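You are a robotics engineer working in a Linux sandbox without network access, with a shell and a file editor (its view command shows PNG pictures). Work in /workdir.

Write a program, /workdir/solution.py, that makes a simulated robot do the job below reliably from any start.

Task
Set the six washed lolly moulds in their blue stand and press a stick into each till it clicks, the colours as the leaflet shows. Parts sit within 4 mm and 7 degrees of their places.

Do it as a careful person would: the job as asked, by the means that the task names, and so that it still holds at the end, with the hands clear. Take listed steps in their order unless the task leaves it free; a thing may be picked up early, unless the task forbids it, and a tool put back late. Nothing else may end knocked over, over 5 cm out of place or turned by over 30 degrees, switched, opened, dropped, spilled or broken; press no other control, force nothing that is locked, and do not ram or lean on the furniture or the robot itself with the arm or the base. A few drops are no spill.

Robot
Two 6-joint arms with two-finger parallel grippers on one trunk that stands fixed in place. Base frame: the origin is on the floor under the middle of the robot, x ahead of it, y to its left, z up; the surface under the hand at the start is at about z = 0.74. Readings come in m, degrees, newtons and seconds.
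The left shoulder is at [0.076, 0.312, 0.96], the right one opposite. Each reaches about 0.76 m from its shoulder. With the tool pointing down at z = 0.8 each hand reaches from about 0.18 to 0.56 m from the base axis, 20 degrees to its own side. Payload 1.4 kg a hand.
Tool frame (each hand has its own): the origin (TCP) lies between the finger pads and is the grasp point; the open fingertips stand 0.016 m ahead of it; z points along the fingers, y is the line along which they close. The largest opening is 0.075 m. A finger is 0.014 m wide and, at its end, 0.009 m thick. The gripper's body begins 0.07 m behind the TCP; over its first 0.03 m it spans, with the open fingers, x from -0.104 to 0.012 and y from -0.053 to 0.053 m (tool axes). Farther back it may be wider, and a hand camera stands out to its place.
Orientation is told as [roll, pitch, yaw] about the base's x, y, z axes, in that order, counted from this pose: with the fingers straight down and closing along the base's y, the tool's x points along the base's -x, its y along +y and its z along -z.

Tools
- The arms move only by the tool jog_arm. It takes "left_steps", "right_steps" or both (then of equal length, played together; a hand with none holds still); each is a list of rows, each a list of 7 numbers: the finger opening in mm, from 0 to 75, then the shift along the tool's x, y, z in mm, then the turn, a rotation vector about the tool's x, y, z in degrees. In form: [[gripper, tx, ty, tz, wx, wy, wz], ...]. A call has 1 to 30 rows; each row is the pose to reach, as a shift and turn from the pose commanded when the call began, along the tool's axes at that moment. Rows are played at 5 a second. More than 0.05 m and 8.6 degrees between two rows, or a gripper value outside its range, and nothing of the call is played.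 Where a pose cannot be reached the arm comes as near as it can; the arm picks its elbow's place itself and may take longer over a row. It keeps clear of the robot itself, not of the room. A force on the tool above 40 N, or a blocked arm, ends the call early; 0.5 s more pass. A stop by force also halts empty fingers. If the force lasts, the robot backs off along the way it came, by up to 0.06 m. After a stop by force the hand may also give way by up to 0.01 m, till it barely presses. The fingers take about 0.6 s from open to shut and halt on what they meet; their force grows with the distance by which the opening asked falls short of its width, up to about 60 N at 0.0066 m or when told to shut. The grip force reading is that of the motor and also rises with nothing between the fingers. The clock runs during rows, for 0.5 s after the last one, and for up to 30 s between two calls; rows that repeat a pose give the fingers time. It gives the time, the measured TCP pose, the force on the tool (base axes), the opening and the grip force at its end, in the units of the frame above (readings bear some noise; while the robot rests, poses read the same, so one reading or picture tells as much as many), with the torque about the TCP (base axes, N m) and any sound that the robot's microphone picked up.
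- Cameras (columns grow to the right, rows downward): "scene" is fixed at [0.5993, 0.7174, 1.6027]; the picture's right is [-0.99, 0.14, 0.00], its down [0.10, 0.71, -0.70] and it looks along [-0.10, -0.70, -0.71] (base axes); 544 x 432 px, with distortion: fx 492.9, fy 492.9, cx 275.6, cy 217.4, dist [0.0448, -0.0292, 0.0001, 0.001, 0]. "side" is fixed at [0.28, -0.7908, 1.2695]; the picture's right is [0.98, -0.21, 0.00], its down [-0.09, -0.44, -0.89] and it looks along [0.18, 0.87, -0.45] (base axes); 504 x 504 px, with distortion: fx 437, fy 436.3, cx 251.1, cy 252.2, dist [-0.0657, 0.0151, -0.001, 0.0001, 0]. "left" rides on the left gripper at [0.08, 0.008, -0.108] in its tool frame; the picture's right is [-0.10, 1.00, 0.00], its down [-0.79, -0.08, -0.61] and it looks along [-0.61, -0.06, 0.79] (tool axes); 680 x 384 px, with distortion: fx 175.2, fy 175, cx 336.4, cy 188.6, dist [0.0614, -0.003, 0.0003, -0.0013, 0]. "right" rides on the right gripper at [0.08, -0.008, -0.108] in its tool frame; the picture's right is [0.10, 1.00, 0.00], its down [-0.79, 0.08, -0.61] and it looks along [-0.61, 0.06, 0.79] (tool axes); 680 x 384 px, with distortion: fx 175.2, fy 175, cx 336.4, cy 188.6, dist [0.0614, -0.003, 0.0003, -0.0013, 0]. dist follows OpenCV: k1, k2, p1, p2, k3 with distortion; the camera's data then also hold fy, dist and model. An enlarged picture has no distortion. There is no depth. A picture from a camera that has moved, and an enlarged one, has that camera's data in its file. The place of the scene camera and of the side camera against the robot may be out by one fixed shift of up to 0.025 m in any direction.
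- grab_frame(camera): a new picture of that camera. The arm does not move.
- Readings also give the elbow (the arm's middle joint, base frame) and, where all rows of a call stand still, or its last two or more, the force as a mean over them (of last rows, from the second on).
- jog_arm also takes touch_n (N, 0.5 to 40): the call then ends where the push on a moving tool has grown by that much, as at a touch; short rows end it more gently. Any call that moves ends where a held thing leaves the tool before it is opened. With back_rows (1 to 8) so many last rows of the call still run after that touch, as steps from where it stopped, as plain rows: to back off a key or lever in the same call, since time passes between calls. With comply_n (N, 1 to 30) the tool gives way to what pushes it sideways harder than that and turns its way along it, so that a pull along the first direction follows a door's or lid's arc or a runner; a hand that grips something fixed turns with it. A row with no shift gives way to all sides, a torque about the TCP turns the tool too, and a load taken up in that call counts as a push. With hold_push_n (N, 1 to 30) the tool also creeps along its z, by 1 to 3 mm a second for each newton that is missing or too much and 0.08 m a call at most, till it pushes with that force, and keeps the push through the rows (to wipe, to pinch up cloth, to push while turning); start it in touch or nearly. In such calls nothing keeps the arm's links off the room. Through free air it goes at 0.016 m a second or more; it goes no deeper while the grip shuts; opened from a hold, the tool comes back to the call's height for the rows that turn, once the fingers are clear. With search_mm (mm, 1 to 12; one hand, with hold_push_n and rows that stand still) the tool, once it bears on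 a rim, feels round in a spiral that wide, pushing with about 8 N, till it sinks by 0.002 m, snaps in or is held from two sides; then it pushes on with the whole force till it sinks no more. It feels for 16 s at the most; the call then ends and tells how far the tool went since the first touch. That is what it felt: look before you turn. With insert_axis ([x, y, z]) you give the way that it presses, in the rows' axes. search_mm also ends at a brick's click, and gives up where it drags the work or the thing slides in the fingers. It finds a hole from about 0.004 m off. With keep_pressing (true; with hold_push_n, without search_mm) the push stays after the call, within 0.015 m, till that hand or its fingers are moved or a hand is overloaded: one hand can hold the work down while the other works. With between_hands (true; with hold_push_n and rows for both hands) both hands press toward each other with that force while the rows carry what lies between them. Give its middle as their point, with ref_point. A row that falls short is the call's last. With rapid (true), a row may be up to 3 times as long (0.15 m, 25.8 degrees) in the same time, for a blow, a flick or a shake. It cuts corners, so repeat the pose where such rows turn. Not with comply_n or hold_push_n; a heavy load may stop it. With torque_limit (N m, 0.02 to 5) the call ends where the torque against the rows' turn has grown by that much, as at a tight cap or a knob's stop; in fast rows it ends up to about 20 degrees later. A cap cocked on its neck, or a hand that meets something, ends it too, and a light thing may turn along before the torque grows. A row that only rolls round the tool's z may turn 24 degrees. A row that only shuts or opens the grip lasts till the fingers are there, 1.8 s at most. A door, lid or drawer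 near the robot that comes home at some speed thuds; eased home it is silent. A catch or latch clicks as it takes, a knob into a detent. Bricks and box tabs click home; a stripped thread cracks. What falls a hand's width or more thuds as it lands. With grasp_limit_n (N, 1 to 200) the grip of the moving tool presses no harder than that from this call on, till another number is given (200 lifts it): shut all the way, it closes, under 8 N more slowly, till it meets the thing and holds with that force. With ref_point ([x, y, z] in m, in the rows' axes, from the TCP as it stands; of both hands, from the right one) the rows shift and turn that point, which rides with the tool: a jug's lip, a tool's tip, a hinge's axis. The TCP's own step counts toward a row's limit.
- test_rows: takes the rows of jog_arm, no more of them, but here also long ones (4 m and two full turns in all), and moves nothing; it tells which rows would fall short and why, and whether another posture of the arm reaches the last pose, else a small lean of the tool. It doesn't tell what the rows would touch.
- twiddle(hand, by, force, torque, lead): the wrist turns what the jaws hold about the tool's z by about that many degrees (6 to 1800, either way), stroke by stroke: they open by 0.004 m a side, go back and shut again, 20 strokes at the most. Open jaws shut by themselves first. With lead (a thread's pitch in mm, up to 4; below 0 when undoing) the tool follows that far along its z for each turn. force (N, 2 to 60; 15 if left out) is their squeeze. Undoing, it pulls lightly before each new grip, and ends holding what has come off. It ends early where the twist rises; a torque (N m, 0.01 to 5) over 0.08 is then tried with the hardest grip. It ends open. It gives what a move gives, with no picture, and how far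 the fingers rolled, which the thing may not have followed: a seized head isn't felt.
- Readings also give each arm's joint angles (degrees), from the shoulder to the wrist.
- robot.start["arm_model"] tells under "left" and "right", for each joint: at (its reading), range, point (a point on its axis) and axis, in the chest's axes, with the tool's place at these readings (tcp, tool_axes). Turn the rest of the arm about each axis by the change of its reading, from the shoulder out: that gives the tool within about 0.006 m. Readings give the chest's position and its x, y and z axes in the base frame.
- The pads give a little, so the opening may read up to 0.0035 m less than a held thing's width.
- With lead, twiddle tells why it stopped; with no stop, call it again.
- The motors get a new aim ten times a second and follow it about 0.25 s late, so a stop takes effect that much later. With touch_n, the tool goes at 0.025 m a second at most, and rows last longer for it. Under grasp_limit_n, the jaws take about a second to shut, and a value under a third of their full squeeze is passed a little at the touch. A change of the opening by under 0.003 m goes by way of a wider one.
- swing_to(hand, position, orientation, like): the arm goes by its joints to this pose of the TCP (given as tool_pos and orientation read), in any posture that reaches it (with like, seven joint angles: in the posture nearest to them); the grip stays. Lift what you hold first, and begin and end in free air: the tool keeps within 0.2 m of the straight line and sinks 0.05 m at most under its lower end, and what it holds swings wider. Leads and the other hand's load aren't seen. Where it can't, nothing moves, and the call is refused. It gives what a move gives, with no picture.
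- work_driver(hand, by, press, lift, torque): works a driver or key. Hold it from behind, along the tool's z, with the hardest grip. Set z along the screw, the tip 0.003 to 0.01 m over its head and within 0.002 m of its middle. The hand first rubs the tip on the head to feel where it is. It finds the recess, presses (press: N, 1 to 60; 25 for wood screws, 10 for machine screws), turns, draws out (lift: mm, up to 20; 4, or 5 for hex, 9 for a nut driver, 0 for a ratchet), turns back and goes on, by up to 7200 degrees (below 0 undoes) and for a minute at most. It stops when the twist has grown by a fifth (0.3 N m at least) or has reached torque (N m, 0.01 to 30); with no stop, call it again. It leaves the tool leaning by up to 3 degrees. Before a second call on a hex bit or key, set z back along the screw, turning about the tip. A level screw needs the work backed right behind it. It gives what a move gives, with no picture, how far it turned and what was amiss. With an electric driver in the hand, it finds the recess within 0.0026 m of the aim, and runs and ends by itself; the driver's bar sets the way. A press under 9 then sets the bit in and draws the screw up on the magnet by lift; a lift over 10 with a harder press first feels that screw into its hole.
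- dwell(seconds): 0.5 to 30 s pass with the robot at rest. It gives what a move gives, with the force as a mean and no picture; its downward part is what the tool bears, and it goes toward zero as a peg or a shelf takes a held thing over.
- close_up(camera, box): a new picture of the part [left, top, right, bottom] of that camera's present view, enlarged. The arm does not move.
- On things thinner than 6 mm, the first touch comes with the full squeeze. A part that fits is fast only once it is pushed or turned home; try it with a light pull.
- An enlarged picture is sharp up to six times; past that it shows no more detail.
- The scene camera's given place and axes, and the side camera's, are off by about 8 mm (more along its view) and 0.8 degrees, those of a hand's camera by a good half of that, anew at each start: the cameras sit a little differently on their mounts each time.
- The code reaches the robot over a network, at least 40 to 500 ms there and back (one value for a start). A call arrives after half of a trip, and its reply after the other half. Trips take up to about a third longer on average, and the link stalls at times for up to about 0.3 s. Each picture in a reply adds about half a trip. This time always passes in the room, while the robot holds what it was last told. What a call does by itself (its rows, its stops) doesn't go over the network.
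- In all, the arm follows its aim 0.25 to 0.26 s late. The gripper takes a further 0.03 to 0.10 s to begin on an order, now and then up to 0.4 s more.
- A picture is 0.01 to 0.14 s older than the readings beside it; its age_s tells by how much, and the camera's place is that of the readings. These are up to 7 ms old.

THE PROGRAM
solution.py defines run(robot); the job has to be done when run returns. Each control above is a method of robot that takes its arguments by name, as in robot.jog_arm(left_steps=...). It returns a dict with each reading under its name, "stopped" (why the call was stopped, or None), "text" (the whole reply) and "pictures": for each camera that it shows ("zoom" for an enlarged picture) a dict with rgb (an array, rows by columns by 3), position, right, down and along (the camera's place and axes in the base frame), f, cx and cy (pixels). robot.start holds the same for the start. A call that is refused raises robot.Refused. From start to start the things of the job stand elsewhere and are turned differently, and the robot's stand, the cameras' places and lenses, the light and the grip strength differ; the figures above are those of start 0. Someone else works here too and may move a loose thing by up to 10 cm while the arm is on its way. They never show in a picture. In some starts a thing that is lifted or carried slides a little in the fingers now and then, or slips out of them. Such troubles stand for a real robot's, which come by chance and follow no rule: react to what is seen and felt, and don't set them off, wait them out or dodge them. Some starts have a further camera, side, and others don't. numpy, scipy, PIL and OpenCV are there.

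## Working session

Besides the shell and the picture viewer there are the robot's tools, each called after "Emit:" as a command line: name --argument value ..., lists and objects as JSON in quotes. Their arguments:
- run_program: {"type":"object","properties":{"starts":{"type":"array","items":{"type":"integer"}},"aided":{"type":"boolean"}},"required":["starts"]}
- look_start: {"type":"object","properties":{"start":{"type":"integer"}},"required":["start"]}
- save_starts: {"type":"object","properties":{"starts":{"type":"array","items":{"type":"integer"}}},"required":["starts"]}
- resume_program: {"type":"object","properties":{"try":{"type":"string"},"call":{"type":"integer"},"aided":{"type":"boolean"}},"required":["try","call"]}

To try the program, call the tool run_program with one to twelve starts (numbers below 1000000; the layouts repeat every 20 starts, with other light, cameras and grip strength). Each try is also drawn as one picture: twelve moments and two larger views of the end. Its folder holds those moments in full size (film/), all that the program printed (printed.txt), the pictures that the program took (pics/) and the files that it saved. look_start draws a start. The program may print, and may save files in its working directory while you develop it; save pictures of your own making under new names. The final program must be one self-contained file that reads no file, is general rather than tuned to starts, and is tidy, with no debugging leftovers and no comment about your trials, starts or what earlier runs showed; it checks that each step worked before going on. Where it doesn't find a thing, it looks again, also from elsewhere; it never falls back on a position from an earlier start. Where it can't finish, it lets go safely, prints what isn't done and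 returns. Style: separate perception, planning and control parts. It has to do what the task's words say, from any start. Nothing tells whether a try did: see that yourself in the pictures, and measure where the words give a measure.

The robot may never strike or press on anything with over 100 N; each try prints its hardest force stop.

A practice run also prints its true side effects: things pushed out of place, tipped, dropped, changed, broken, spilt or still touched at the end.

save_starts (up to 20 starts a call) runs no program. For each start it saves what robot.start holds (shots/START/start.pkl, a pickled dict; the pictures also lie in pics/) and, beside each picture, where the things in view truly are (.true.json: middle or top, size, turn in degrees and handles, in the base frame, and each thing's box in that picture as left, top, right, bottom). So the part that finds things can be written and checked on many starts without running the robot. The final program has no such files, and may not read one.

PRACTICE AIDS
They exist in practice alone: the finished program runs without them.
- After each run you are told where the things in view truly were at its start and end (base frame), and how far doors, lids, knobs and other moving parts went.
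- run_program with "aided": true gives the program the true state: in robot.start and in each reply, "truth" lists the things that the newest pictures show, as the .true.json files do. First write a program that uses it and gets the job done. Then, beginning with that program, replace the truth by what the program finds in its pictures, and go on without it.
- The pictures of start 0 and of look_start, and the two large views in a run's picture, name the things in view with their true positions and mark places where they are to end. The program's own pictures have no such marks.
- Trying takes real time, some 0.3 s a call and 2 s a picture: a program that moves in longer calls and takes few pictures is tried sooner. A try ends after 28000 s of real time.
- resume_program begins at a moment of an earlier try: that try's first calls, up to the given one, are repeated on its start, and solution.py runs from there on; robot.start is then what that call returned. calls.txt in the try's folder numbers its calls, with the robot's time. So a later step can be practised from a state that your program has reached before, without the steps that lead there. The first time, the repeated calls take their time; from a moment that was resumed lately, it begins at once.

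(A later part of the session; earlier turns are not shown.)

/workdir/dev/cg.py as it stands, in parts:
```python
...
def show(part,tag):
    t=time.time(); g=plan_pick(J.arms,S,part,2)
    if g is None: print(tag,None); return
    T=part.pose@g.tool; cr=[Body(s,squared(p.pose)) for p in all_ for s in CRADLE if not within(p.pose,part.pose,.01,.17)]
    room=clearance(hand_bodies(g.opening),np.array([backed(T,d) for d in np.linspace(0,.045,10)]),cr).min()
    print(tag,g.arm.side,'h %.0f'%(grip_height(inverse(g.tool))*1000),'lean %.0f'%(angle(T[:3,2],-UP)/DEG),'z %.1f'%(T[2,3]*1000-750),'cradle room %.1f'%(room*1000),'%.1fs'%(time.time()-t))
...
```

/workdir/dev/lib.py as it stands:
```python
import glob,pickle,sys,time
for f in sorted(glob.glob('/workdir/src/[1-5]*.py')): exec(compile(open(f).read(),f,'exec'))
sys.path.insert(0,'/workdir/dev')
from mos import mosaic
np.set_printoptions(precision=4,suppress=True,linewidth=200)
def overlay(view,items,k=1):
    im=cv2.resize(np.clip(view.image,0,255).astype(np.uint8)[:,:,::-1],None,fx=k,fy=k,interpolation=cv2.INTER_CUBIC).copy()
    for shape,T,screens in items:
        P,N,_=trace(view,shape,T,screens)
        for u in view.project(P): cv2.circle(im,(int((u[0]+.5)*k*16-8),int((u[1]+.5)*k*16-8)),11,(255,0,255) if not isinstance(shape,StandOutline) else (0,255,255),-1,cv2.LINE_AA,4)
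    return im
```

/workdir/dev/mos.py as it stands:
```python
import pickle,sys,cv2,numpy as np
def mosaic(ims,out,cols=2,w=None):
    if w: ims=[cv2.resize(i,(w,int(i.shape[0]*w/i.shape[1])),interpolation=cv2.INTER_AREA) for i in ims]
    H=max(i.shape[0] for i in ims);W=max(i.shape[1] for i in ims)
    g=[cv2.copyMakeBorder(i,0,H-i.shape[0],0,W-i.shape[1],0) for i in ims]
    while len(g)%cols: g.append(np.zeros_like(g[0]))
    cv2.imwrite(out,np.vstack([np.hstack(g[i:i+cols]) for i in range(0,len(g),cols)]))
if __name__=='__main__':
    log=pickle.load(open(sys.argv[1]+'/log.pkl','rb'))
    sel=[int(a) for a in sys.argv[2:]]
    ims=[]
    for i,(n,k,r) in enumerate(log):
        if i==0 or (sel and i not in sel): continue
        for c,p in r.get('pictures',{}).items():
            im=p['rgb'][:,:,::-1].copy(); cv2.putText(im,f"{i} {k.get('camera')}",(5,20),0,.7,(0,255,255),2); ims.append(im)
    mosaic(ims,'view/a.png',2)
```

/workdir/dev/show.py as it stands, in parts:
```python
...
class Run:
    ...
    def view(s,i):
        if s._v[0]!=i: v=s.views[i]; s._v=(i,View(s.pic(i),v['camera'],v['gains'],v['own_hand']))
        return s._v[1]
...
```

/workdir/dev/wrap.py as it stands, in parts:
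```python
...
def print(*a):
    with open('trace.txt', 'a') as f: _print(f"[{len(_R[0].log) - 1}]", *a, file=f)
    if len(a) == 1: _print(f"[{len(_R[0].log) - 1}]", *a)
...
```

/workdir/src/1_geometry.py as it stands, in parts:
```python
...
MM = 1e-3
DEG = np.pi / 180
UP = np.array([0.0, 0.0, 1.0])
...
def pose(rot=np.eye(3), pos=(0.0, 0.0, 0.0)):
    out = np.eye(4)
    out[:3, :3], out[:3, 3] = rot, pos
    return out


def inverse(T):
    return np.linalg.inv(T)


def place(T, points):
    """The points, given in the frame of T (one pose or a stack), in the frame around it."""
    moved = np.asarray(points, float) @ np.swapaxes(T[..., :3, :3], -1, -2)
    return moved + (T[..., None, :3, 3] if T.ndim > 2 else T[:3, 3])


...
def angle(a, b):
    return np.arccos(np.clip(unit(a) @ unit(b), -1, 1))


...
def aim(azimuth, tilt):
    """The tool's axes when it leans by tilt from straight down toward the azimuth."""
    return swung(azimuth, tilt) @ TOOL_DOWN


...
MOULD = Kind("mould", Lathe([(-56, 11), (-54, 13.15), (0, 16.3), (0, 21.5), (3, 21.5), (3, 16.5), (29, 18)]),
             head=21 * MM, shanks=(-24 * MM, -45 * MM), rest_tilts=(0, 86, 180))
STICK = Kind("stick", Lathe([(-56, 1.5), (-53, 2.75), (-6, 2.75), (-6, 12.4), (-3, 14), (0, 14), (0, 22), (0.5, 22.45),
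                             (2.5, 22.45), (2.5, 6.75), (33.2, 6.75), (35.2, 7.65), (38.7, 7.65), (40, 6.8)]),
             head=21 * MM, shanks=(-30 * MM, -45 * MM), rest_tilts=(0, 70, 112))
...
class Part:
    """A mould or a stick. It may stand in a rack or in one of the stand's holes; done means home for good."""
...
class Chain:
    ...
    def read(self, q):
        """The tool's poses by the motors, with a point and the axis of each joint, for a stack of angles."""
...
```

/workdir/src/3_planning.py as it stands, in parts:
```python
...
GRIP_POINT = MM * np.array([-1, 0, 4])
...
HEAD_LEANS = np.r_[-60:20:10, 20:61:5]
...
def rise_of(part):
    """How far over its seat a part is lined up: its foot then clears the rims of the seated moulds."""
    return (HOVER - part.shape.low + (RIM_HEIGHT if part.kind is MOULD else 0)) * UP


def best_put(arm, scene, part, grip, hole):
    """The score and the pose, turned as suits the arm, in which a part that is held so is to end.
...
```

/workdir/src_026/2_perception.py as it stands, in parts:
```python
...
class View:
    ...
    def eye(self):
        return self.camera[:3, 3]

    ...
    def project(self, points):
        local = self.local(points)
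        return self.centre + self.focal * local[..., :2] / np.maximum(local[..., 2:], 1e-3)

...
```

```bash
cd /workdir; cat src/1_geometry.py
```

```text
"""Set six lolly moulds in their stand and press a stick into each, coloured as the leaflet shows.

Both arms are calibrated against the stand through their hand cameras. Every part is located
by fitting its outline in a hand picture just before it is gripped and before it is put in.
A mould that lies on its side is picked by one hand and passed to the other, which holds it upright.

Lengths are in metres. A pose is a 4x4 matrix in the base frame. A part's own z axis points up
when the part is in its place, and its origin is the face on which it then rests.
"""
from dataclasses import dataclass
from functools import lru_cache
from itertools import combinations, product

import cv2
import numpy as np
from scipy.optimize import linear_sum_assignment
from scipy.spatial import ConvexHull
from scipy.spatial.transform import Rotation

# ======================================================================================
# Geometry
# ======================================================================================

MM = 1e-3
DEG = np.pi / 180
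UP = np.array([0.0, 0.0, 1.0])
TOOL_DOWN = np.diag([-1.0, 1.0, -1.0])


def unit(v):
    v = np.asarray(v, float)
    return v / np.maximum(np.linalg.norm(v, axis=-1, keepdims=True), 1e-12)


def turn(rotvec):
    return Rotation.from_rotvec(rotvec).as_matrix()


def pose(rot=np.eye(3), pos=(0.0, 0.0, 0.0)):
    out = np.eye(4)
    out[:3, :3], out[:3, 3] = rot, pos
    return out


def inverse(T):
    return np.linalg.inv(T)


def place(T, points):
    """The points, given in the frame of T (one pose or a stack), in the frame around it."""
    moved = np.asarray(points, float) @ np.swapaxes(T[..., :3, :3], -1, -2)
    return moved + (T[..., None, :3, 3] if T.ndim > 2 else T[:3, 3])


def shifted(T, offset):
    out = T.copy()
    out[..., :3, 3] += offset
    return out


def twisted(T, step):
    """T shifted by step[:3] and turned about its own origin by step[3:], in base axes."""
    return pose(turn(step[3:]) @ T[:3, :3], T[:3, 3] + step[:3])


def gap(A, B):
    """The shift and turn that twisted() needs to take A to B; works on stacks as well."""
    rot = B[..., :3, :3] @ np.swapaxes(A[..., :3, :3], -1, -2)
    return np.concatenate([B[..., :3, 3] - A[..., :3, 3], Rotation.from_matrix(rot).as_rotvec()], -1)


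def angle(a, b):
    return np.arccos(np.clip(unit(a) @ unit(b), -1, 1))


def within(A, B, distance, tilt):
    """Whether two poses agree in their origins and their z axes."""
    return np.linalg.norm(A[:3, 3] - B[:3, 3]) < distance and angle(A[:3, 2], B[:3, 2]) < tilt


def swung(azimuth, tilt):
    """A rotation that leans the down direction by tilt (degrees) toward the azimuth."""
    return turn(azimuth * DEG * UP) @ turn([0, -tilt * DEG, 0])


def aim(azimuth, tilt):
    """The tool's axes when it leans by tilt from straight down toward the azimuth."""
    return swung(azimuth, tilt) @ TOOL_DOWN


def aligned(T, axis):
    """T turned the shortest way so that its z lies along the axis."""
    return twisted(T, np.r_[0, 0, 0, unit(np.cross(T[:3, 2], axis)) * angle(T[:3, 2], axis)])


def squared(T):
    """The same axis as T, with its x in the upright plane through that axis."""
    axis = T[:3, 2]
    return pose(swung(np.arctan2(-axis[1], -axis[0]) / DEG, angle(axis, UP) / DEG), T[:3, 3])


def footprint(T):
    """T as seen from above: level, and at height zero."""
    return pose(swung(np.arctan2(T[1, 0], T[0, 0]) / DEG, 0), T[:3, 3] * (1, 1, 0))


def grid(*axes):
    return np.array(list(product(*axes)), float)


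def steps(limit, step):
    return np.arange(-round(limit / step), round(limit / step) + 1) * step


def segment(a, b, spacing):
    """Evenly spread points between a and b, without the ends."""
    count = max(1, round(np.linalg.norm(b - a) / spacing))
    return a + ((np.arange(count) + 0.5) / count)[:, None] * (b - a)


def circle(radius, height, spacing):
    """Points of a circle round the z axis, and their radial directions."""
    around = np.linspace(0, 2 * np.pi, max(12, round(2 * np.pi * radius / spacing)), endpoint=False)
    radial = np.c_[np.cos(around), np.sin(around), 0 * around]
    return radius * radial + height * UP, radial


def edge_normals(eye, points, tangents, outward):
    """Normals of the planes through the eye and the edges, on their outward side."""
    normals = unit(np.cross(tangents, points - eye))
    return normals * np.sign(np.sum(normals * outward, -1, keepdims=True))


class Lathe:
    """A solid of revolution about z, from a profile of (height, radius) in millimetres."""

    def __init__(self, profile):
        self.profile = np.array(profile, float) * MM
        self.low, self.high = self.profile[0, 0], self.profile[-1, 0]
        self.cones = [(a, b) for a, b in zip(self.profile, self.profile[1:]) if b[0] > a[0]]
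        self.border = np.vstack([(self.low, 0), self.profile, (self.high, 0)])
        widest = self.profile[:, 1].max()
        self.corners = np.vstack([circle(1.04 * widest, s, 1)[0] for s in (self.low, self.high)])
        levels = np.arange(self.low, self.high, 8 * MM)
        rings = list(self.profile) + [(s, self.radius(s)) for s in levels]
        self.skin = np.vstack([circle(r, s, 9 * MM)[0] for s, r in rings])

    def above(self, height):
        """The piece of this solid over a height."""
        return Lathe(self.profile[self.profile[:, 0] >= height][1:] / MM)

    def radius(self, height):
        return np.interp(height, *self.profile.T)

    def distance(self, points):
        flat = np.stack([points[..., 2], np.hypot(points[..., 0], points[..., 1])], -1)
        nearest = np.inf
        for a, b in zip(self.border, self.border[1:]):
            along = np.clip((flat - a) @ (b - a) / ((b - a) @ (b - a)), 0, 1)
            nearest = np.minimum(nearest, np.linalg.norm(flat - a - along[..., None] * (b - a), axis=-1))
        inside = (flat[..., 0] > self.low) & (flat[..., 0] < self.high) & (flat[..., 1] < self.radius(flat[..., 0]))
        return np.where(inside, -nearest, nearest)

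    def blocks(self, eye, points, far=1.0, margin=0.0):
        """Whether each ray from the eye meets the solid within far times the way to its point."""
        ray = points - eye
        rise = np.where(np.abs(ray[:, 2]) < 1e-9, 1e-9, ray[:, 2])
        hit = np.zeros(len(points), bool)
        for (s0, r0), (s1, r1) in self.cones:
            slope = (r1 - r0) / (s1 - s0)
            ends = (s0 - margin - eye[2]) / rise, (s1 + margin - eye[2]) / rise
            first, last = np.maximum(np.minimum(*ends), 0), np.minimum(np.maximum(*ends), far)
            radius, growth = r0 + margin + slope * (eye[2] - s0), slope * ray[:, 2]
            a = ray[:, 0] ** 2 + ray[:, 1] ** 2 - growth ** 2
            b = ray[:, :2] @ eye[:2] - radius * growth
            c = eye[:2] @ eye[:2] - radius ** 2
            t = np.array([first, last, np.clip(-b / np.maximum(a, 1e-12), first, last)])
            hit |= (last > first) & ((a * t * t + 2 * b * t + c).min(0) < 0)
        return hit

    def outline(self, eye, spacing):
        """Points of the silhouette as seen from the eye, with their edge normals."""
        points, tangents, outward = [], [], []
        bearing, away = np.arctan2(eye[1], eye[0]), max(np.hypot(eye[0], eye[1]), 1e-6)
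        for ((s0, r0), (s1, r1)), side in product(self.cones, (1, -1)):
            slope = (r1 - r0) / (s1 - s0)
            around = bearing + side * np.arccos(np.clip((r0 + slope * (eye[2] - s0)) / away, -1, 1))
            radial = np.array([np.cos(around), np.sin(around), 0])
            line = segment(r0 * radial + s0 * UP, r1 * radial + s1 * UP, spacing)
            points.append(line)
            tangents.append(np.tile(slope * radial + UP, (len(line), 1)))
            outward.append(np.tile(radial, (len(line), 1)))
        for before, corner, after in zip(self.border, self.border[1:], self.border[2:]):
            bulge = unit(corner - before) + unit(corner - after)
            ring, radial = circle(corner[1], corner[0], spacing)
            points.append(ring)
            tangents.append(np.cross(UP, radial))
            outward.append(bulge[0] * UP + bulge[1] * radial)
        points, tangents, outward = map(np.vstack, (points, tangents, outward))
        free = ~self.blocks(eye, points, 10.0, -0.02 * MM)
        return points[free], edge_normals(eye, points[free], tangents[free], outward[free])


class Hull:
    """The convex solid round some corner points."""

    def __init__(self, corners, spacing=15 * MM):
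        hull = ConvexHull(corners)
        self.corners = hull.points[hull.vertices]
        self.planes = np.unique(hull.equations.round(6), axis=0)
        skin = [self.corners]
        for triangle in hull.points[hull.simplices]:
            n = int(np.linalg.norm(triangle - np.roll(triangle, 1, 0), axis=1).max() / spacing * 1.5) + 1
            skin.append(np.array([(i, j, n - i - j) for i in range(n + 1) for j in range(n + 1 - i)]) @ triangle / n)
        skin = np.vstack(skin)
        spread = np.unique(np.round(skin / spacing), axis=0, return_index=True)[1]
        self.skin = np.vstack([self.corners, skin[spread]])

    def distance(self, points):
        return (points @ self.planes[:, :3].T + self.planes[:, 3]).max(-1)

    def blocks(self, eye, points, far=1.0, margin=0.0):
        """Whether each ray from the eye meets the solid within far times the way to its point."""
        rate = (points - eye) @ self.planes[:, :3].T
        rate = np.where(np.abs(rate) < 1e-9, 1e-9, rate)
        t = (margin - self.planes[:, 3] - self.planes[:, :3] @ eye) / rate
        return np.where(rate < 0, t, 0).max(1, initial=0) < np.where(rate > 0, t, far).min(1, initial=far)


# The stand is a box whose top has two rows of three holes. Its origin is the middle of the top.
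STAND_TOP = MM * np.array([(74, 108, 0), (-74, 108, 0), (-74, -108, 0), (74, -108, 0)])
STAND_HEIGHT = 66 * MM
STAND = Hull(np.vstack([STAND_TOP, STAND_TOP - STAND_HEIGHT * UP]))
HOLES = MM * grid((36, -36), (67, 0, -67), (0,))
HOLE_RADIUS = 17.3 * MM


class StandOutline:
    """The rims of the stand's top and of its open holes; with walls, the rest of its silhouette too."""

    def __init__(self, open_holes=HOLES, walls=False):
        self.open_holes, self.walls = open_holes, walls

    def outline(self, eye, spacing):
        points, tangents, outward = [], [], []
        drop = STAND_HEIGHT * UP
        for a, b in zip(STAND_TOP, np.roll(STAND_TOP, 1, 0)):
            out = unit(a + b)
            walls = [(a, a - drop, np.sign(a)), (a - drop, b - drop, out - UP)] if self.walls else []
            for start, end, side in [(a, b, out)] + walls:
                line = segment(start, end, 1.5 * spacing)
                line = line[(line[:, 2] == 0) | ~STAND.blocks(eye, line, 10.0, -0.1 * MM)]
                points.append(line)
                tangents.append(np.tile(end - start, (len(line), 1)))
                outward.append(np.tile(side, (len(line), 1)))
        ring, radial = circle(HOLE_RADIUS, 0, spacing)
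        for hole in self.open_holes:
            points.append(hole + ring)
            tangents.append(np.cross(UP, radial))
            outward.append(-radial)
        points, tangents, outward = map(np.vstack, (points, tangents, outward))
        return points, edge_normals(eye, points, tangents, outward)


class FingerOutline:
    """The edges of both fingers that the hand's own camera sees against the room, in the tool frame."""

    EDGE = MM * np.array([(-49.6, 2.2, -32.9), (-7, -0.3, 12.8), (6.3, 0, 15.9), (6.9, 2.6, 15.6),
                          (6.8, 7.6, -11.5), (6.6, 24.4, -51.6)])
    OUTWARD = np.array([(0, -1, 0), (0, -1, 0), (1, 0, 1), (0, 1, 0), (0, 1, 0)], float)
    DENSITY = (0.4, 1, 4, 1, 0.5)

    def __init__(self, width):
        self.width = width

    def outline(self, eye, spacing):
        points, tangents, outward = [], [], []
        for side in (1, -1):
            mirror = np.array([1, side, 1])
            edge = (self.EDGE + (0, self.width / 2, 0)) * mirror
            for a, b, out, density in zip(edge, edge[1:], self.OUTWARD * mirror, self.DENSITY):
                line = segment(a, b, spacing / density)
                points.append(line)
                tangents.append(np.tile(b - a, (len(line), 1)))
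                outward.append(np.tile(out, (len(line), 1)))
        points, tangents, outward = map(np.vstack, (points, tangents, outward))
        return points, edge_normals(eye, points, tangents, outward)


FINGER = MM * np.array([(7, 0, 16), (-7, 0, 14), (7, 4, 16), (-7, 4, 14), (7, 9, 0), (7, 26, -52), (7, 26, -70),
                        (7, 0, -70), (-84, 0, -70), (-84, 14, -70)])
PALM = [Hull(MM * grid((-104, 12), (-53, 53), (-70, -100))),
        Hull(np.vstack([circle(38 * MM, z * MM, 30 * MM)[0] - (44 * MM, 0, 0) for z in (-100, -150)]), 25 * MM),
        Hull(np.vstack([circle(70 * MM, z * MM, 50 * MM)[0] - (44 * MM, 0, 0) for z in (-150, -270)]), 35 * MM),
        Hull(MM * np.vstack([grid((68, 98), (-22, 22), (-96, -126)), grid((-10,), (-8, 8), (-120, -140))]))]


@lru_cache(None)
def fingers(opening_mm):
    finger = FINGER + (0, opening_mm * MM / 2, 0)
    return [Hull(finger, 7 * MM), Hull(finger * (1, -1, 1), 7 * MM)]


def hand_bodies(opening, tool=np.eye(4)):
    """Fingers, palm, wrist and camera of a hand at this pose."""
    return [Body(shape, tool) for shape in fingers(round(opening / MM)) + PALM]


@dataclass(frozen=True, eq=False)
class Kind:
    """A sort of part: its shape, the heights at which it is gripped, and the tilts at which it may rest."""
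    name: str
    shape: Lathe
    head: float
    shanks: tuple
    rest_tilts: tuple


MOULD = Kind("mould", Lathe([(-56, 11), (-54, 13.15), (0, 16.3), (0, 21.5), (3, 21.5), (3, 16.5), (29, 18)]),
             head=21 * MM, shanks=(-24 * MM, -45 * MM), rest_tilts=(0, 86, 180))
STICK = Kind("stick", Lathe([(-56, 1.5), (-53, 2.75), (-6, 2.75), (-6, 12.4), (-3, 14), (0, 14), (0, 22), (0.5, 22.45),
                             (2.5, 22.45), (2.5, 6.75), (33.2, 6.75), (35.2, 7.65), (38.7, 7.65), (40, 6.8)]),
             head=21 * MM, shanks=(-30 * MM, -45 * MM), rest_tilts=(0, 70, 112))
TOPS = {kind: kind.shape.above(0) for kind in (MOULD, STICK)}
RIM_HEIGHT = MOULD.shape.high
SURFACE_HEIGHT = 0.745

# The board bears each lying mould in a cradle and between two pegs; in that mould's frame, with x up.
CRADLE = [Hull(MM * grid((-21.5, 0), (-19, 19), (-53, -41)), 7 * MM), Hull(MM * grid((-21.5, -16), (-18, 18), (-4, 7)))]

# The room that the robot's trunk takes up, from the foot of either arm.
TRUNK = MM * grid((-110, 90), (-80, 80), (-220, -20))


@dataclass(eq=False)
class Body:
    shape: object
    pose: np.ndarray


@dataclass(eq=False)
class Part:
    """A mould or a stick. It may stand in a rack or in one of the stand's holes; done means home for good."""
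    kind: Kind
    colour: str
    pose: np.ndarray
    hole: int = None
    racked: bool = False
    done: bool = False
    setbacks: int = 0

    @property
    def shape(self):
        return self.kind.shape

    @property
    def seen_shape(self):
        """The shape without the foot, where a rack or a hole hides that."""
        return TOPS[self.kind] if self.racked or self.hole is not None else self.shape

    @property
    def name(self):
        return f"{self.colour} {self.kind.name}"


def cloud(bodies):
    return np.vstack([np.empty((0, 3))] + [place(body.pose, body.shape.skin) for body in bodies])


class Chain:
    """One arm's kinematics: as its motors read it and, once calibrated, as it truly stands.

    The calibration holds six joint offsets, six joint sags, the shift and tilt of the arm's foot,
    and a turn of the tool.
    """

    PRIOR = np.r_[np.zeros(6), 0, 0.012, 0.022, 0.105, 0.03, 0, np.zeros(9)]
    SPREAD = np.r_[DEG * np.array([4, 0.6, 0.6, 2.5, 2.5, 2.5]), 1e-4, 0.01, 0.02, 0.03, 0.015, 1e-4,
                   [30 * MM] * 3, [0.5 * DEG] * 6]
    LIMIT_MARGIN = DEG * np.array([(3, 3), (3, 3), (24, 3), (3, 3), (6, 6), (4, 4)])

    def __init__(self, start, side):
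        model = start["arm_model"][side]
        chest = pose(np.array(start["chest axes"]).T, start["chest position"])
        self.used = [i for i, axis in enumerate(model["axis"]) if np.linalg.norm(axis) > 0.5]
        self.home = DEG * np.array(model["at"])[self.used]
        self.limits = DEG * np.array(model["range"])[self.used]
        self.points = place(chest, np.array(model["point"])[self.used])
        self.axes = unit(np.array(model["axis"])[self.used] @ chest[:3, :3].T)
        self.twists = np.zeros((6, 4, 4))
        self.twists[:, :3, :3] = np.cross(np.eye(3), self.axes[:, None])
        self.twists[:, :3, 3] = np.cross(self.points, self.axes)
        self.tool = chest @ pose(Rotation.from_matrix(np.array(model["tool_axes"]).T).as_matrix(), model["tcp"])
        self.unlearn()

    def unlearn(self):
        self.calibration, self.sightings = self.PRIOR.copy(), []

    def read(self, q):
        """The tool's poses by the motors, with a point and the axis of each joint, for a stack of angles."""
        turned = (q - self.home)[..., None, None]
        links = np.eye(4) + np.sin(turned) * self.twists + (1 - np.cos(turned)) * (self.twists @ self.twists)
        for j in range(1, 6):
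            links[:, j] = links[:, j - 1] @ links[:, j]
        points = np.einsum("njab,jb->nja", links[..., :3, :3], self.points) + links[..., :3, 3]
        return links[:, 5] @ self.tool, points, np.einsum("njab,jb->nja", links[..., :3, :3], self.axes)

    def true(self, q, calibration=None):
        """As read(), but where the tool truly is."""
        c = self.calibration if calibration is None else calibration
        tool, points, axes = self.read(q)
        weight = place(tool, [(-44 * MM, 0, -130 * MM)])
        levers = np.sum(np.cross(weight - points, -UP) * axes, -1)
        tool, points, axes = self.read(q + c[:6] + c[6:12] * levers)
        tilt = turn(c[15:18])
        foot = pose(tilt, self.points[0] - tilt @ self.points[0] + c[12:15])
        return foot @ tool @ pose(turn(c[18:21])), points, axes

    def joints_at(self, reading, q):
        """The joint angles near q that give exactly this read pose."""
        return self._descend(self.read, reading[None], q[None], self.limits + (-0.1, 0.1), 4)[0][0]

    def solve(self, goals, spare=1.0):
        """Joint angles for a stack of true poses, and which are in reach with some of the margin to spare."""
        wrist = place(goals, [(-44 * MM, 0, -200 * MM)])[:, 0] - self.points[0]
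        at_home = place(self.tool, (-44 * MM, 0, -200 * MM)) - self.points[0]
        swing = np.arctan2(wrist[:, 1], wrist[:, 0]) - np.arctan2(at_home[1], at_home[0])
        q = np.tile(DEG * np.array([0, 25, 95, 25, 90, 0]), (len(goals), 1))
        q[:, 0] = self.home[0] + swing * np.sign(self.axes[0, 2])
        return self._descend(self.true, goals, q, self.limits + spare * self.LIMIT_MARGIN * (1, -1), 30)

    @staticmethod
    def _descend(forward, goals, q, limits, rounds):
        q, weights = q.copy(), np.array([1, 1, 1, 0.2, 0.2, 0.2])
        left, misses = np.arange(len(q)), np.full(len(q), np.inf)
        for _ in range(rounds):
            tool, points, axes = forward(q[left])
            error = gap(tool, goals[left]) * weights
            J = np.concatenate([np.cross(axes, tool[:, None, :3, 3] - points), axes], -1) * weights
            step = np.linalg.solve(J @ np.swapaxes(J, 1, 2) + 2e-5 * np.eye(6), J @ error[..., None])[..., 0]
            step /= np.maximum(1, np.abs(step).max(1, keepdims=True) / 0.4)
            q[left] = np.clip(q[left] + step, *limits.T)
            before, misses[left] = misses[left], np.linalg.norm(error, axis=1)
            left = left[(misses[left] > 0.1 * MM) & (misses[left] < 0.97 * before)]
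            if not len(left):
                break
        return q, misses < 0.3 * MM

    def ease(self, q):
        """From 0 to 1, how far each posture of a stack keeps from the joints' limits."""
        slack = np.minimum(q - self.limits[:, 0] - self.LIMIT_MARGIN[:, 0],
                           self.limits[:, 1] - self.LIMIT_MARGIN[:, 1] - q)
        return np.clip(slack.min(-1) / (15 * DEG), 0, 1)

    def bearing(self, point):
        """The azimuth of a point, in degrees, from the arm's foot."""
        return np.arctan2(point[..., 1] - self.points[0, 1], point[..., 0] - self.points[0, 0]) / DEG

    def learn(self, q, tool, covariance):
        """Refit the calibration, given that the tool was seen at this true pose with these angles."""
        play = np.diag(np.r_[[0.5 * MM] * 3, [0.13 * DEG] * 3] ** 2)
        self.sightings.append((q, tool, np.linalg.inv(np.linalg.cholesky(covariance + play))))
        qs, tools, whiten = map(np.array, zip(*self.sightings))

        def misfit(c):
            return (whiten @ gap(tools, self.true(qs, c)[0])[..., None])[..., 0]

        for _ in range(4):
            c = self.calibration
            r = misfit(c)
            trust = np.repeat(1 / np.sqrt(1 + np.sum(r ** 2, 1) / 30), 6)
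            J = np.array([(misfit(c + 1e-2 * d) - r).ravel() / 1e-2 for d in np.diag(self.SPREAD)]).T
            A = np.vstack([J * trust[:, None], np.eye(len(c))])
            b = np.r_[r.ravel() * trust, (c - self.PRIOR) / self.SPREAD]
            self.calibration = c - self.SPREAD * np.linalg.lstsq(A, b, rcond=None)[0]
```

```bash
cd /workdir; ls runs | tail -30; grep -n "" runs/030_start111*/trace.txt | sed -n '/TEST DROP.*stick/,$p' | head -80
```

```text
027_start180
027_start181
027_start182
027_start183
027_start184
027_start185
027_start186
027_start187
028_start100
028_start101
028_start102
028_start103
028_start104
028_start105
028_start106
028_start107
028_start108
028_start109
029_start101
029_start102
029_start104
029_start105
029_start108
029_start110
030_start111
030_start112
030_start113
030_start114
030_start115
030_start116
192:[407] TEST DROP orange stick by right at [ 0.475 -0.15   0.922] row 3/13
193:[407] front right stick: the right arm was stopped: the held thing left the tool (test)
194:[411] stand 2.3 0.89 0.7
195:[411] check white mould 0.93 0.29 [-1.9  1.1  1.7 -0.2 -0.1 -0. ]
196:[411] check white mould 0.98 1.0 [-2.   2.9  2.6 -1.2 -0.4  0. ]
197:[411] check white mould 1.0 1.0 [-0.4  3.5  1.1  0.6 -0.  -0. ]
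198:[411] check white mould 0.66 0.73 [-1.3  2.   2.6 -0.5 -0.2 -0. ]
199:[411] check red stick 0.93 1.0 [-1.4  3.1  0.2 -0.4  0.  -0. ]
200:[411] check yellow stick 0.97 1.0 [-1.3  2.9  2.2 -0.6 -0.5 -0. ]
201:[411] check purple stick 0.91 1.0 [-1.4  1.8  2.2 -0.3 -0.2  0. ]
202:[411] check white mould 1.0 1.0 [-2.1  2.1  0.8 -0.3 -0.3 -0. ]
203:[411] check white mould 0.62 0.73 [-1.3  1.9  2.2  0.2  0.9 -0. ]
204:[413] check white mould 0.92 1.0 [ 0.1  2.1  0.8 -0.8 -0.3 -0. ]
205:[413] check green stick 1.0 1.0 [-3.3  2.6  1.8 -0.1 -0.1  0. ]
206:[413] check purple stick 0.94 1.0 [-0.8  0.4  1.3 -0.2 -0.2  0. ]
207:[413] check white mould 1.0 0.54 [-0.6  1.   1.1 -0.9  0.1 -0. ]
208:[413] found orange stick [ 0.481 -0.142  0.796] [-0.055  0.576  0.815] False
209:[415] check white mould 0.98 1.0 [-0.   2.5  0.  -1.2 -0.2  0. ]
210:[415] check green stick 1.0 1.0 [-4.7  0.9  3.7 -0.3 -0.   0. ]
211:[415] check purple stick 0.93 1.0 [-0.5  1.   0.4  0.3 -0.4 -0. ]
212:[415] check white mould 1.0 0.56 [-0.7  0.7  0.6 -0.8 -0.1  0. ]
213:[415] check orange stick 0.93 0.91 [-0.2 -0.3 -0.4 -0.3  0.1 -0.1]
214:[415] pick orange stick right [-0.017  0.161 -0.987  0.478 -0.126  0.812]
215:[417] sight orange stick 0.84 1.0 [-0.   0.3  0.9 -0.6  0.3 -0.3]
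216:[418] reply right stopped in row 3 (right hand): the force on the tool changed by as much as was asked; the commanded pose now lies on the row's line, as far along as the tool got None 0.0345 [-4.7 -2.1  3.5] [ 0.487 -0.125  0.834] []
217:[421] front right stick: the right arm was stopped: stopped in row 3 (right hand): the force on the tool changed by as much as was asked; the commanded pose now lies on the row's line, as far along as the tool got
218:[424] stand 1.8 0.97 0.76
219:[424] check white mould 1.0 0.5 [ 0.7 -0.1  1.6 -0.2  0.4  0. ]
220:[424] check white mould 1.0 1.0 [ 0.2  2.1  1.9  0.2 -0.3  0. ]
221:[424] check white mould 1.0 1.0 [ 2.1  2.1  1.  -0.1 -0.2 -0. ]
222:[424] check white mould 1.0 0.52 [ 0.5  1.3  2.   0.2  0.  -0. ]
223:[424] check red stick 1.0 1.0 [ 3.5  0.5 -1.2 -0.4  0.7 -0. ]
224:[424] check yellow stick 0.98 1.0 [ 1.6  1.4  1.6 -0.   0.2  0. ]
225:[424] check purple stick 0.98 1.0 [ 3.3  0.3 -0.5  0.1  0.  -0. ]
226:[424] check white mould 1.0 1.0 [ 0.   0.1  1.6  0.3 -0.1 -0. ]
227:[424] check white mould 0.9 0.57 [1.  1.1 2.1 0.1 0.5 0. ]
228:[426] check white mould 1.0 1.0 [ 1.8  1.2  1.5  0.1 -0.3 -0. ]
229:[426] check green stick 1.0 0.74 [ 2.  -5.5  1.9  0.   0.  -0. ]
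230:[426] check purple stick 1.0 0.85 [ 2.8  0.6  0.3 -0.1  0.1  0. ]
231:[426] check white mould 1.0 0.49 [ 0.9  0.1  2.  -0.1  0.4 -0. ]
232:[426] check orange stick 0.93 1.0 [ 2.3 -0.7 -0.2 -0.5 -0.5  0.3]
233:[426] pick orange stick right [-0.022  0.226 -0.974  0.481 -0.126  0.813]
234:[428] sight orange stick 0.84 1.0 [-1.5 -0.6  0.   0.7  0.8 -0.5]
235:[432] reply right stopped in row 1 (right hand): the force on the tool passed its limit at 42 N (the readings are from after the stop); the commanded pose is now the measured one None 0.0343 [-4.6 -4.1 13. ] [ 0.488 -0.123  0.825] []
236:[435] front right stick: the right arm was stopped: stopped in row 1 (right hand): the force on the tool passed its limit at 42 N (the readings are from after the stop); the commanded pose is now the measured one
237:[438] stand 2.8 0.85 0.83
238:[438] check white mould 0.92 0.23 [-1.7  0.8  2.3 -0.1 -0.1 -0. ]
239:[438] check white mould 0.96 0.87 [-1.5  0.8  4.3  0.1 -0.5  0. ]
240:[438] check white mould 1.0 1.0 [-0.2  4.5  1.6 -0.6 -0.3  0. ]
241:[438] check white mould 0.52 0.47 [-0.9  1.8  3.4 -0.3  0.3 -0. ]
242:[438] check red stick 0.86 0.78 [-1.5  1.9  1.7 -0.  -1.   0. ]
243:[438] check yellow stick 0.93 0.92 [-1.3  3.4  2.6 -0.8 -0.5 -0. ]
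244:[438] check purple stick 0.9 1.0 [ 1.2  4.3  2.  -0.1  0.  -0. ]
245:[438] check white mould 0.94 0.94 [-1.5  0.1  3.1  0.7 -0.3  0. ]
246:[438] check white mould 0.67 0.75 [ 1.   3.4  3.7 -0.7  0.2  0. ]
247:[440] check white mould 1.0 0.88 [ 0.1  2.   2.5 -0.6 -0.7  0. ]
248:[440] check green stick 1.0 1.0 [-6.7  2.6  4.2 -0.1 -0.3  0. ]
249:[440] check purple stick 0.94 1.0 [ 1.1  2.1  1.8 -0.8 -0.1 -0. ]
250:[440] check white mould 0.69 0.76 [ 1.1  1.8  3.  -0.5 -0.7 -0. ]
251:[440] check orange stick 0.82 0.88 [ 5.6  1.  -0.6 -0.8  5.1 -3.7]
252:[440] front right stick: no hand can get at the orange stick
253:[442] stand 2.4 0.9 0.73
254:[442] check white mould 0.66 0.75 [ 0.9 -0.4  2.9  0.1  0.5  0. ]
255:[442] check white mould 0.98 1.0 [ 0.9  2.   2.5 -0.2 -0.3  0. ]
256:[442] check white mould 1.0 1.0 [3.4 1.9 1.4 0.6 0.6 0. ]
257:[442] check white mould 0.71 0.79 [1.5 1.3 2.7 0.2 0.6 0. ]
258:[442] check red stick 1.0 1.0 [ 3.5 -0.1  1.2  0.1  1.1 -0. ]
259:[442] check yellow stick 1.0 1.0 [2.4 1.2 2.6 0.2 0.3 0. ]
260:[442] check purple stick 1.0 0.58 [3.5 2.2 2.3 0.4 0.8 0. ]
261:[442] check white mould 1.0 1.0 [ 1.   0.1  2.   0.3 -0.3 -0. ]
262:[442] check white mould 0.78 0.73 [ 2.9  2.8  3.2  0.2  1.1 -0. ]
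263:[444] check white mould 1.0 1.0 [ 2.9  1.1  1.6 -0.1 -0.6 -0. ]
264:[444] check green stick 1.0 1.0 [ 1.2 -6.8  2.8  0.2 -0.  -0. ]
265:[444] check purple stick 1.0 1.0 [ 5.   1.2  1.2  0.3 -0.3 -0. ]
266:[444] check white mould 0.6 0.74 [ 2.4  1.   4.3  0.1  0.5 -0. ]
267:[444] check orange stick 0.94 0.92 [ 2.8 -1.7  0.4 -1.  -0.2  0.3]
268:[444] front right stick: no hand can get at the orange stick
269:[446] stand 2.7 0.93 0.65
270:[446] check white mould 1.0 0.53 [-0.7  1.8  1.5 -0.8  0.4  0. ]
271:[446] check white mould 0.86 1.0 [-1.2  3.6  1.  -0.3 -0.1  0. ]
```

```bash
cd /workdir; cat dev/cb.py; echo ------; cat dev/cv.py; echo ------; cat dev/cw.py; echo -----; cat dev/py; cat dev/show.py
```

```text
exec(open('/workdir/dev/cg.py').read().split("def show")[0])
S.note_cradles(); real=S.trunk; far=Body(real.shape,pose(pos=(-1,0,0)))
def tag(part,hole=2):
    g=plan_pick(J.arms,S,part,hole)
    if g is None: return '   --   '
    T=part.pose@g.tool; room=clearance(hand_bodies(g.opening),np.array([backed(T),T,shifted(T,lift_of(part))]),[real]).min()
    return '%s%+03.0f %2.0f%s'%(g.arm.side[0],grip_height(inverse(g.tool))*1000,angle(T[:3,2],-UP)/DEG,'!' if room<TIGHT else ' ')
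for S.trunk in (far,real):
    S.parts=list(all_); print('home',[tag(p) for p in all_])
for x,z in ((.385,.7714),(.36,.7714),(.335,.7714),(.31,.7614)):
  for y in (-.04,.03):
    for S.trunk in (far,real):
        out=[]
        for h in (0,45,90,135,180,225,270,315):
            p=mould(x,y,h,86,z); p.pose=p.pose@pose(pos=(0,0,.0135)); S.parts=[p]
            out.append(tag(p) if STAND.distance(place(inverse(S.stand.pose),cloud([p]))).min()>0 else '   xx   ')
        print(x,y,'T' if S.trunk is real else '-','|'.join(out))
------
exec(open('/workdir/dev/cg.py').read().split("def show")[0])
S.note_cradles(); arm=J.arms[1]
for lean in HEAD_LEANS:
    grip=inverse(pose(aim(0,lean),21*MM*UP)@pose(pos=-GRIP_POINT))
    print(lean,round(angle(arm.mount[:3,3]-grip[:3,3],grip[:3,2])/DEG),np.round(best_put(arm,S,all_[0],grip,2)[0],1),end=' | ')
print()
------
exec(open('/workdir/dev/cg.py').read().split("def show")[0])
arm=J.arms[1]
for kind in (MOULD,STICK):
  for lean in HEAD_LEANS[6:]:
    grip=inverse(pose(aim(0,lean),21*MM*UP)@pose(pos=-GRIP_POINT)); p=Part(kind,'red',np.eye(4))
    s=place(inverse(arm.mount)@grip,-rise_of(p)); print(lean,round(angle(s,UP)/DEG),end=' | ')
  print()
import glob,re
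rows=[]
for d in sorted(glob.glob('runs/01[467]_*')+glob.glob('runs/02[589]_*')+glob.glob('runs/030_*')):
    try: L=open(d+'/trace.txt').read().split('\n')
    except Exception: continue
    for l in L:
        m=re.match(r'\[(\d+)\] mould ([\d.]+) ([\d.]+) ',l)
        if m and (float(m[3])<0.5 or float(m[2])<0.6): rows.append((d[5:8]+d[-4:],m[1],m[2],m[3]))
print(rows)
-----
#!/bin/bash
cd /workdir
export OMP_NUM_THREADS=1 OPENBLAS_NUM_THREADS=1 MALLOC_TRIM_THRESHOLD_=1000000000 MALLOC_MMAP_THRESHOLD_=1000000000 PYTHONPATH=/workdir/dev:$PYTHONPATH
rm -f view/a.png; exec python3 "$@"
"""dev/py dev/show.py RUN [--refit] idx... : overlays of logged fits"""
exec(open('/workdir/dev/lib.py').read())
_c={}
def shape_of(n):
    if isinstance(n,str): return dict(stand=STAND,mould=MOULD.shape,stick=STICK.shape,mouldtop=TOPS[MOULD],sticktop=TOPS[STICK])[n]
    if n[0]=='standoutline': return StandOutline(n[1],n[2])
    if n[0]=='fingers': return FingerOutline(n[1])
    key=n[1].tobytes()
    if key not in _c: _c[key]=Lathe(n[1]) if n[0]=='lathe' else Hull(n[1],.1)
    return _c[key]
class Run:
    def __init__(s,run):
        s.name=run; s.log=pickle.load(open(run+'/log.pkl','rb')); s.views,s.fits=pickle.load(open(run+'/fits.pkl','rb')); s._v=(None,None)
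    def pic(s,i):
        p=list(s.log[i][2]['pictures'].values())[0]; return dict(p,rgb=cv2.imdecode(p['rgb'],1))
    def view(s,i):
        if s._v[0]!=i: v=s.views[i]; s._v=(i,View(s.pic(i),v['camera'],v['gains'],v['own_hand']))
        return s._v[1]
    def screens(s,f): return [Body(shape_of(n),T) for n,T in f['screens']]
    def refit(s,f): return locate(s.view(f['i']),shape_of(f['shape']),f['colour'],f['guess'],f['sigma'],s.screens(f),**f['k'])
    def image(s,i,refit=False):
        if i not in s.views: im=s.pic(i)['rgb'][:,:,::-1].copy(); label=''
        else:
            items=[];label=''
            for f in s.fits:
                if f['i']!=i: continue
                T,su,se=f['pose'],f['support'],f['seen']
                if refit and f['guess'] is not None: r=s.refit(f); T,su,se=r.pose,r.support,r.seen
                items.append((shape_of(f['shape']),T,s.screens(f))); label+=f" {f['colour']} {su:.2f}/{se:.2f}" if su<9 else ''
            im=overlay(s.view(i),items)
        cv2.putText(im,f"{s.name.split('start')[-1]}:{i}"+label,(5,18),0,.55,(0,255,0),2); return im
if __name__=='__main__':
    a=sys.argv[1:]; ims=[]
    for x in a:
        if x.startswith('runs'): R=Run(x)
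        elif x.lstrip('-').isdigit(): i=int(x); ims.append(R.image(i if i>0 else list(R.views)[i],'--refit' in a))
    if ims: mosaic(ims,'view/a.png',2 if len(ims)<=6 else 3,w=None if len(ims)<=6 else 500)
    else: print(list(R.views))
```

```bash
cd /workdir; grep -n "" runs/030_start111*/trace.txt | sed -n '272,$p' | grep -v check | head -60; cat dev/cg.py; cat dev/lib.py
```

```text
284:[448] front right stick: no hand can get at the orange stick
287:[450] pick pink stick right [ 0.408  0.106 -0.907  0.567 -0.302  0.825]
288:[452] sight pink stick 0.96 1.0 [-1.1 -1.  -0.2  0.2 -0.2  0. ]
289:[458] grip 0.0128 0.0135 [ 0.  -0.1 -0.4] [ 0.5 -0.7 -0.5  0.3  0.1  0.3]
290:[461] held pink stick 0.93 0.68 [1.3 0.6 1.1 0.2 0.2 0. ]
291:[461] stand 2.0 0.98 0.52
292:[461] mould 0.88 0.94 [ 0.6 -0.3  0.7  0.6 -0.5  0. ]
293:[465] press 0 [ 0.7  0.6  1.3  0.1 -0.1 -0.1] [2.7 2.4 4. ]
294:[466] reply right None snap 0.0128 [-1.  -0.1  5.8] [ 0.442 -0.007  0.859] []
295:[466] press 2 [ 0.9  0.5 -0.2  0.1 -0.4  0.2] [-1.  -0.1  5.8]
296:[469] stand 2.3 0.79 0.63
297:[469] home pink stick 0.88 1.0 [ 1.2  0.5  2.7  0.1 -0.7 -0. ]
300:[472] pick green stick right [ 0.413  0.027 -0.911  0.568 -0.2    0.82 ]
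301:[474] sight green stick 0.99 1.0 [-2.8 -1.2  4.2  0.2 -0.8  0. ]
302:[482] grip 0.0131 0.0135 [-1.4  0.3  0. ] [-1.1 -0.4 -0.1 -0.2  0.4 -0.1]
303:[485] held green stick 1.0 0.67 [ 0.6  1.7  1.  -0.2  0.2 -0. ]
304:[485] stand 1.7 0.91 0.38
305:[485] mould 0.9 0.94 [ 0.5  2.7  0.8  0.4 -0.2 -0. ]
306:[487] held green stick 1.0 0.65 [-0.8  0.5  0.5 -0.   0.1 -0. ]
307:[487] stand 1.9 0.92 0.36
308:[487] mould 0.88 0.96 [ 0.8  1.7  1.4  0.6 -0.3 -0. ]
309:[491] press 0 [ 1.2  0.2  4.6  0.2 -0.2  0. ] [1.  0.7 2.2]
310:[492] reply right None snap 0.0127 [-6.9 -7.7  1.9] [0.439 0.061 0.859] []
311:[492] press 2 [ 0.7  1.5 -1.5  0.4 -0.4  0.1] [-6.9 -7.7  1.9]
312:[495] stand 3.1 0.73 0.34
313:[495] stand moved [-0.001 -0.     0.003  0.01   0.015  0.021] 0.9180327868852459 0.3388888888888889
314:[495] home green stick 1.0 0.83 [ 2.9  5.5 -3.3 -0.3 -0.9 -0. ]
315:[498] stand 3.9 0.94 0.62
331:[500] front right stick: no hand can get at the orange stick
332:[502] stand 4.7 0.93 0.67
333:[502] stand moved [ 0.001  0.003 -0.002 -0.01  -0.01  -0.015] 0.9382716049382716 0.6639344262295082
350:[504] pick orange stick right [ 0.079  0.679 -0.73   0.487 -0.13   0.808]
351:[506] sight orange stick 0.7 0.76 [-0.3 -3.1  1.7 -3.7  0.4  0. ]
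352:[513] grip 0.0126 0.0135 [-0.1 -0.1 -0.3] [ 0.7 -1.8  0.7 -0.4  0.2 -0.3]
353:[516] held orange stick 0.95 0.73 [ 1.5  1.3  3.5  1.6 -0.8 -0.1]
354:[516] stand 0.0 0.0 0.05
355:[516] stand moved [ 0.34  -0.069  0.019 -0.042  0.019 -1.588] 0.6147540983606558 1.0
356:[516] mould 0.53 0.68 [ 0.2 -0.9 -1.2  1.2 -0.6 -0. ]
357:[516] front right stick: the seat for the orange stick is not where it was expected
358:[519] held orange stick 0.89 0.73 [-1.7 -0.2  0.2 -0.   0.2 -0. ]
359:[519] stand 0.0 0.0 0.09
360:[519] mould 0.34 0.51 [-0.4  3.5  1.3 -0.  -0.1  0. ]
361:[519] front right stick: the seat for the orange stick is not where it was expected
362:[522] held orange stick 0.84 0.73 [-1.2 -0.2  0.6 -0.1  0.2  0. ]
363:[522] stand 0.0 0.0 0.09
364:[522] mould 0.27 0.61 [-1.8  6.4  1.3 -0.5  0.4  0. ]
365:[522] front right stick: the seat for the orange stick is not where it was expected
366:[523] front right stick: there is no free place for the orange stick
367:[524] front right stick: there is no free place for the orange stick
368:[525] front right stick: there is no free place for the orange stick
369:[526] front right stick: there is no free place for the orange stick
370:[527] front right stick: there is no free place for the orange stick
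371:[528] front right stick: there is no free place for the orange stick
372:[529] Traceback (most recent call last):
373:  File "solution.py", line 1949, in run
374:    job.do()
375:    ~~~~~~^^
376:  File "solution.py", line 1926, in do
377:    self.fill(*step)
378:    ~~~~~~~~~^^^^^^^
exec(open('/workdir/dev/lib.py').read())
log=pickle.load(open('runs/017_start113/log.pkl','rb')); st=dict(log[0][2])
class Rb: pass
st['pictures']={c:dict(p,rgb=cv2.imdecode(p['rgb'],1)) for c,p in st['pictures'].items()}
rb=Rb(); rb.start=st; J=Job(rb); S=J.scene; S.stand=Body(STAND,pose(pos=(.485,-.01,.816)))
def mould(x,y,head=180,tilt=90,z=.7715): return Part(MOULD,'white',pose(swung(head,tilt),(x,y,z)))
S.parts=[mould(x+.0135,y) for x in(.413,.583) for y in(.175,.25,.325)]; print(S.parts[0].pose[:3,2]); all_=list(S.parts)
def show(part,tag):
    t=time.time(); g=plan_pick(J.arms,S,part,2)
    if g is None: print(tag,None); return
    T=part.pose@g.tool; cr=[Body(s,squared(p.pose)) for p in all_ for s in CRADLE if not within(p.pose,part.pose,.01,.17)]
    room=clearance(hand_bodies(g.opening),np.array([backed(T,d) for d in np.linspace(0,.045,10)]),cr).min()
    print(tag,g.arm.side,'h %.0f'%(grip_height(inverse(g.tool))*1000),'lean %.0f'%(angle(T[:3,2],-UP)/DEG),'z %.1f'%(T[2,3]*1000-750),'cradle room %.1f'%(room*1000),'%.1fs'%(time.time()-t))
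for with_ in(0,1):
    S.parts=list(all_); S.cradles=[]
    if with_: S.note_cradles()
    for k,p in enumerate(all_): show(p,f'{with_} home{k}')
    for x,y,h in((.435,.287,171),(.42,.287,180),(.45,.21,160),(.46,.27,120),(.40,.212,185),(.6,.287,175),(.43,.25,90)):
        p=mould(x,y,h,86,.7714); S.parts=[p]; show(p,f'{with_} fallen {x} {y} {h}')
import glob,pickle,sys,time
for f in sorted(glob.glob('/workdir/src/[1-5]*.py')): exec(compile(open(f).read(),f,'exec'))
sys.path.insert(0,'/workdir/dev')
from mos import mosaic
np.set_printoptions(precision=4,suppress=True,linewidth=200)
def overlay(view,items,k=1):
    im=cv2.resize(np.clip(view.image,0,255).astype(np.uint8)[:,:,::-1],None,fx=k,fy=k,interpolation=cv2.INTER_CUBIC).copy()
    for shape,T,screens in items:
        P,N,_=trace(view,shape,T,screens)
        for u in view.project(P): cv2.circle(im,(int((u[0]+.5)*k*16-8),int((u[1]+.5)*k*16-8)),11,(255,0,255) if not isinstance(shape,StandOutline) else (0,255,255),-1,cv2.LINE_AA,4)
    return im
```

```bash
cd /workdir; cat > dev/cx.py <<'E'
exec(open('/workdir/dev/show.py').read().split("if __name__")[0])
R=Run('runs/030_start111')
for f in R.fits:
    if f['i']==516 and f['shape'] in('stick','mouldtop','mould'):
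        cam=R.views[516]['camera']; loc=inverse(cam)@f['pose']
        print(f['shape'],loc[:3,3],angle(loc[:3,3],UP)/DEG, 'axis',loc[:3,2], R.view(516).project(f['pose'][:3,3]))
E
dev/py dev/cx.py; dev/py dev/show.py runs/030_start111 516 485
```

```text
stick [ 0.0037 -0.0228  0.1419] 9.25285126283641 axis [-0.0984  0.9011  0.4222] [375.1332 179.7403]
mouldtop [-0.1959 -0.2231  0.2869] 45.97393778601116 axis [-0.0509  0.8469  0.5292] [226.0155  49.9441]
```

View /workdir/view/a.png

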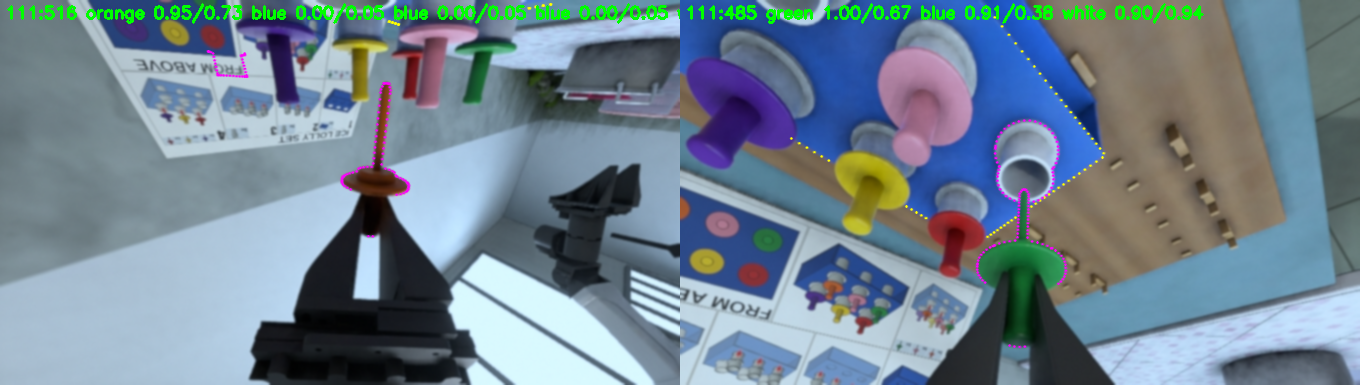

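```bash
cd /workdir; cat > dev/cy.py <<'E'
exec(open('/workdir/dev/cg.py').read().split("def show")[0])
arm=J.arms[1]
for kind in (MOULD,STICK):
  for lean in list(HEAD_LEANS[6:])+[70,80,90]:
    grip=inverse(pose(aim(0,lean),21*MM*UP)@pose(pos=-GRIP_POINT)); p=Part(kind,'red',np.eye(4))
    s=place(inverse(arm.mount)@grip,-rise_of(p)); print(lean,round(angle(s,UP)/DEG),np.round(best_put(arm,S,p,grip,5)[0],1),end=' | ')
  print()
E
dev/py dev/cy.py
```

```text
[ 1. -0.  0.]
0 18 0.4 | 10 23 1.2 | 20 28 1.3 | 25 30 1.3 | 30 32 1.3 | 35 34 1.3 | 40 36 1.3 | 45 39 1.3 | 50 41 1.3 | 55 43 1.4 | 60 45 1.4 | 70 49 1.3 | 80 53 0.9 | 90 56 -inf | 
0 16 0.9 | 10 20 1.8 | 20 23 2.0 | 25 25 2.0 | 30 27 2.0 | 35 29 2.0 | 40 30 2.0 | 45 32 2.0 | 50 34 2.0 | 55 35 1.9 | 60 36 1.9 | 70 39 1.8 | 80 41 1.6 | 90 42 -inf | 
```

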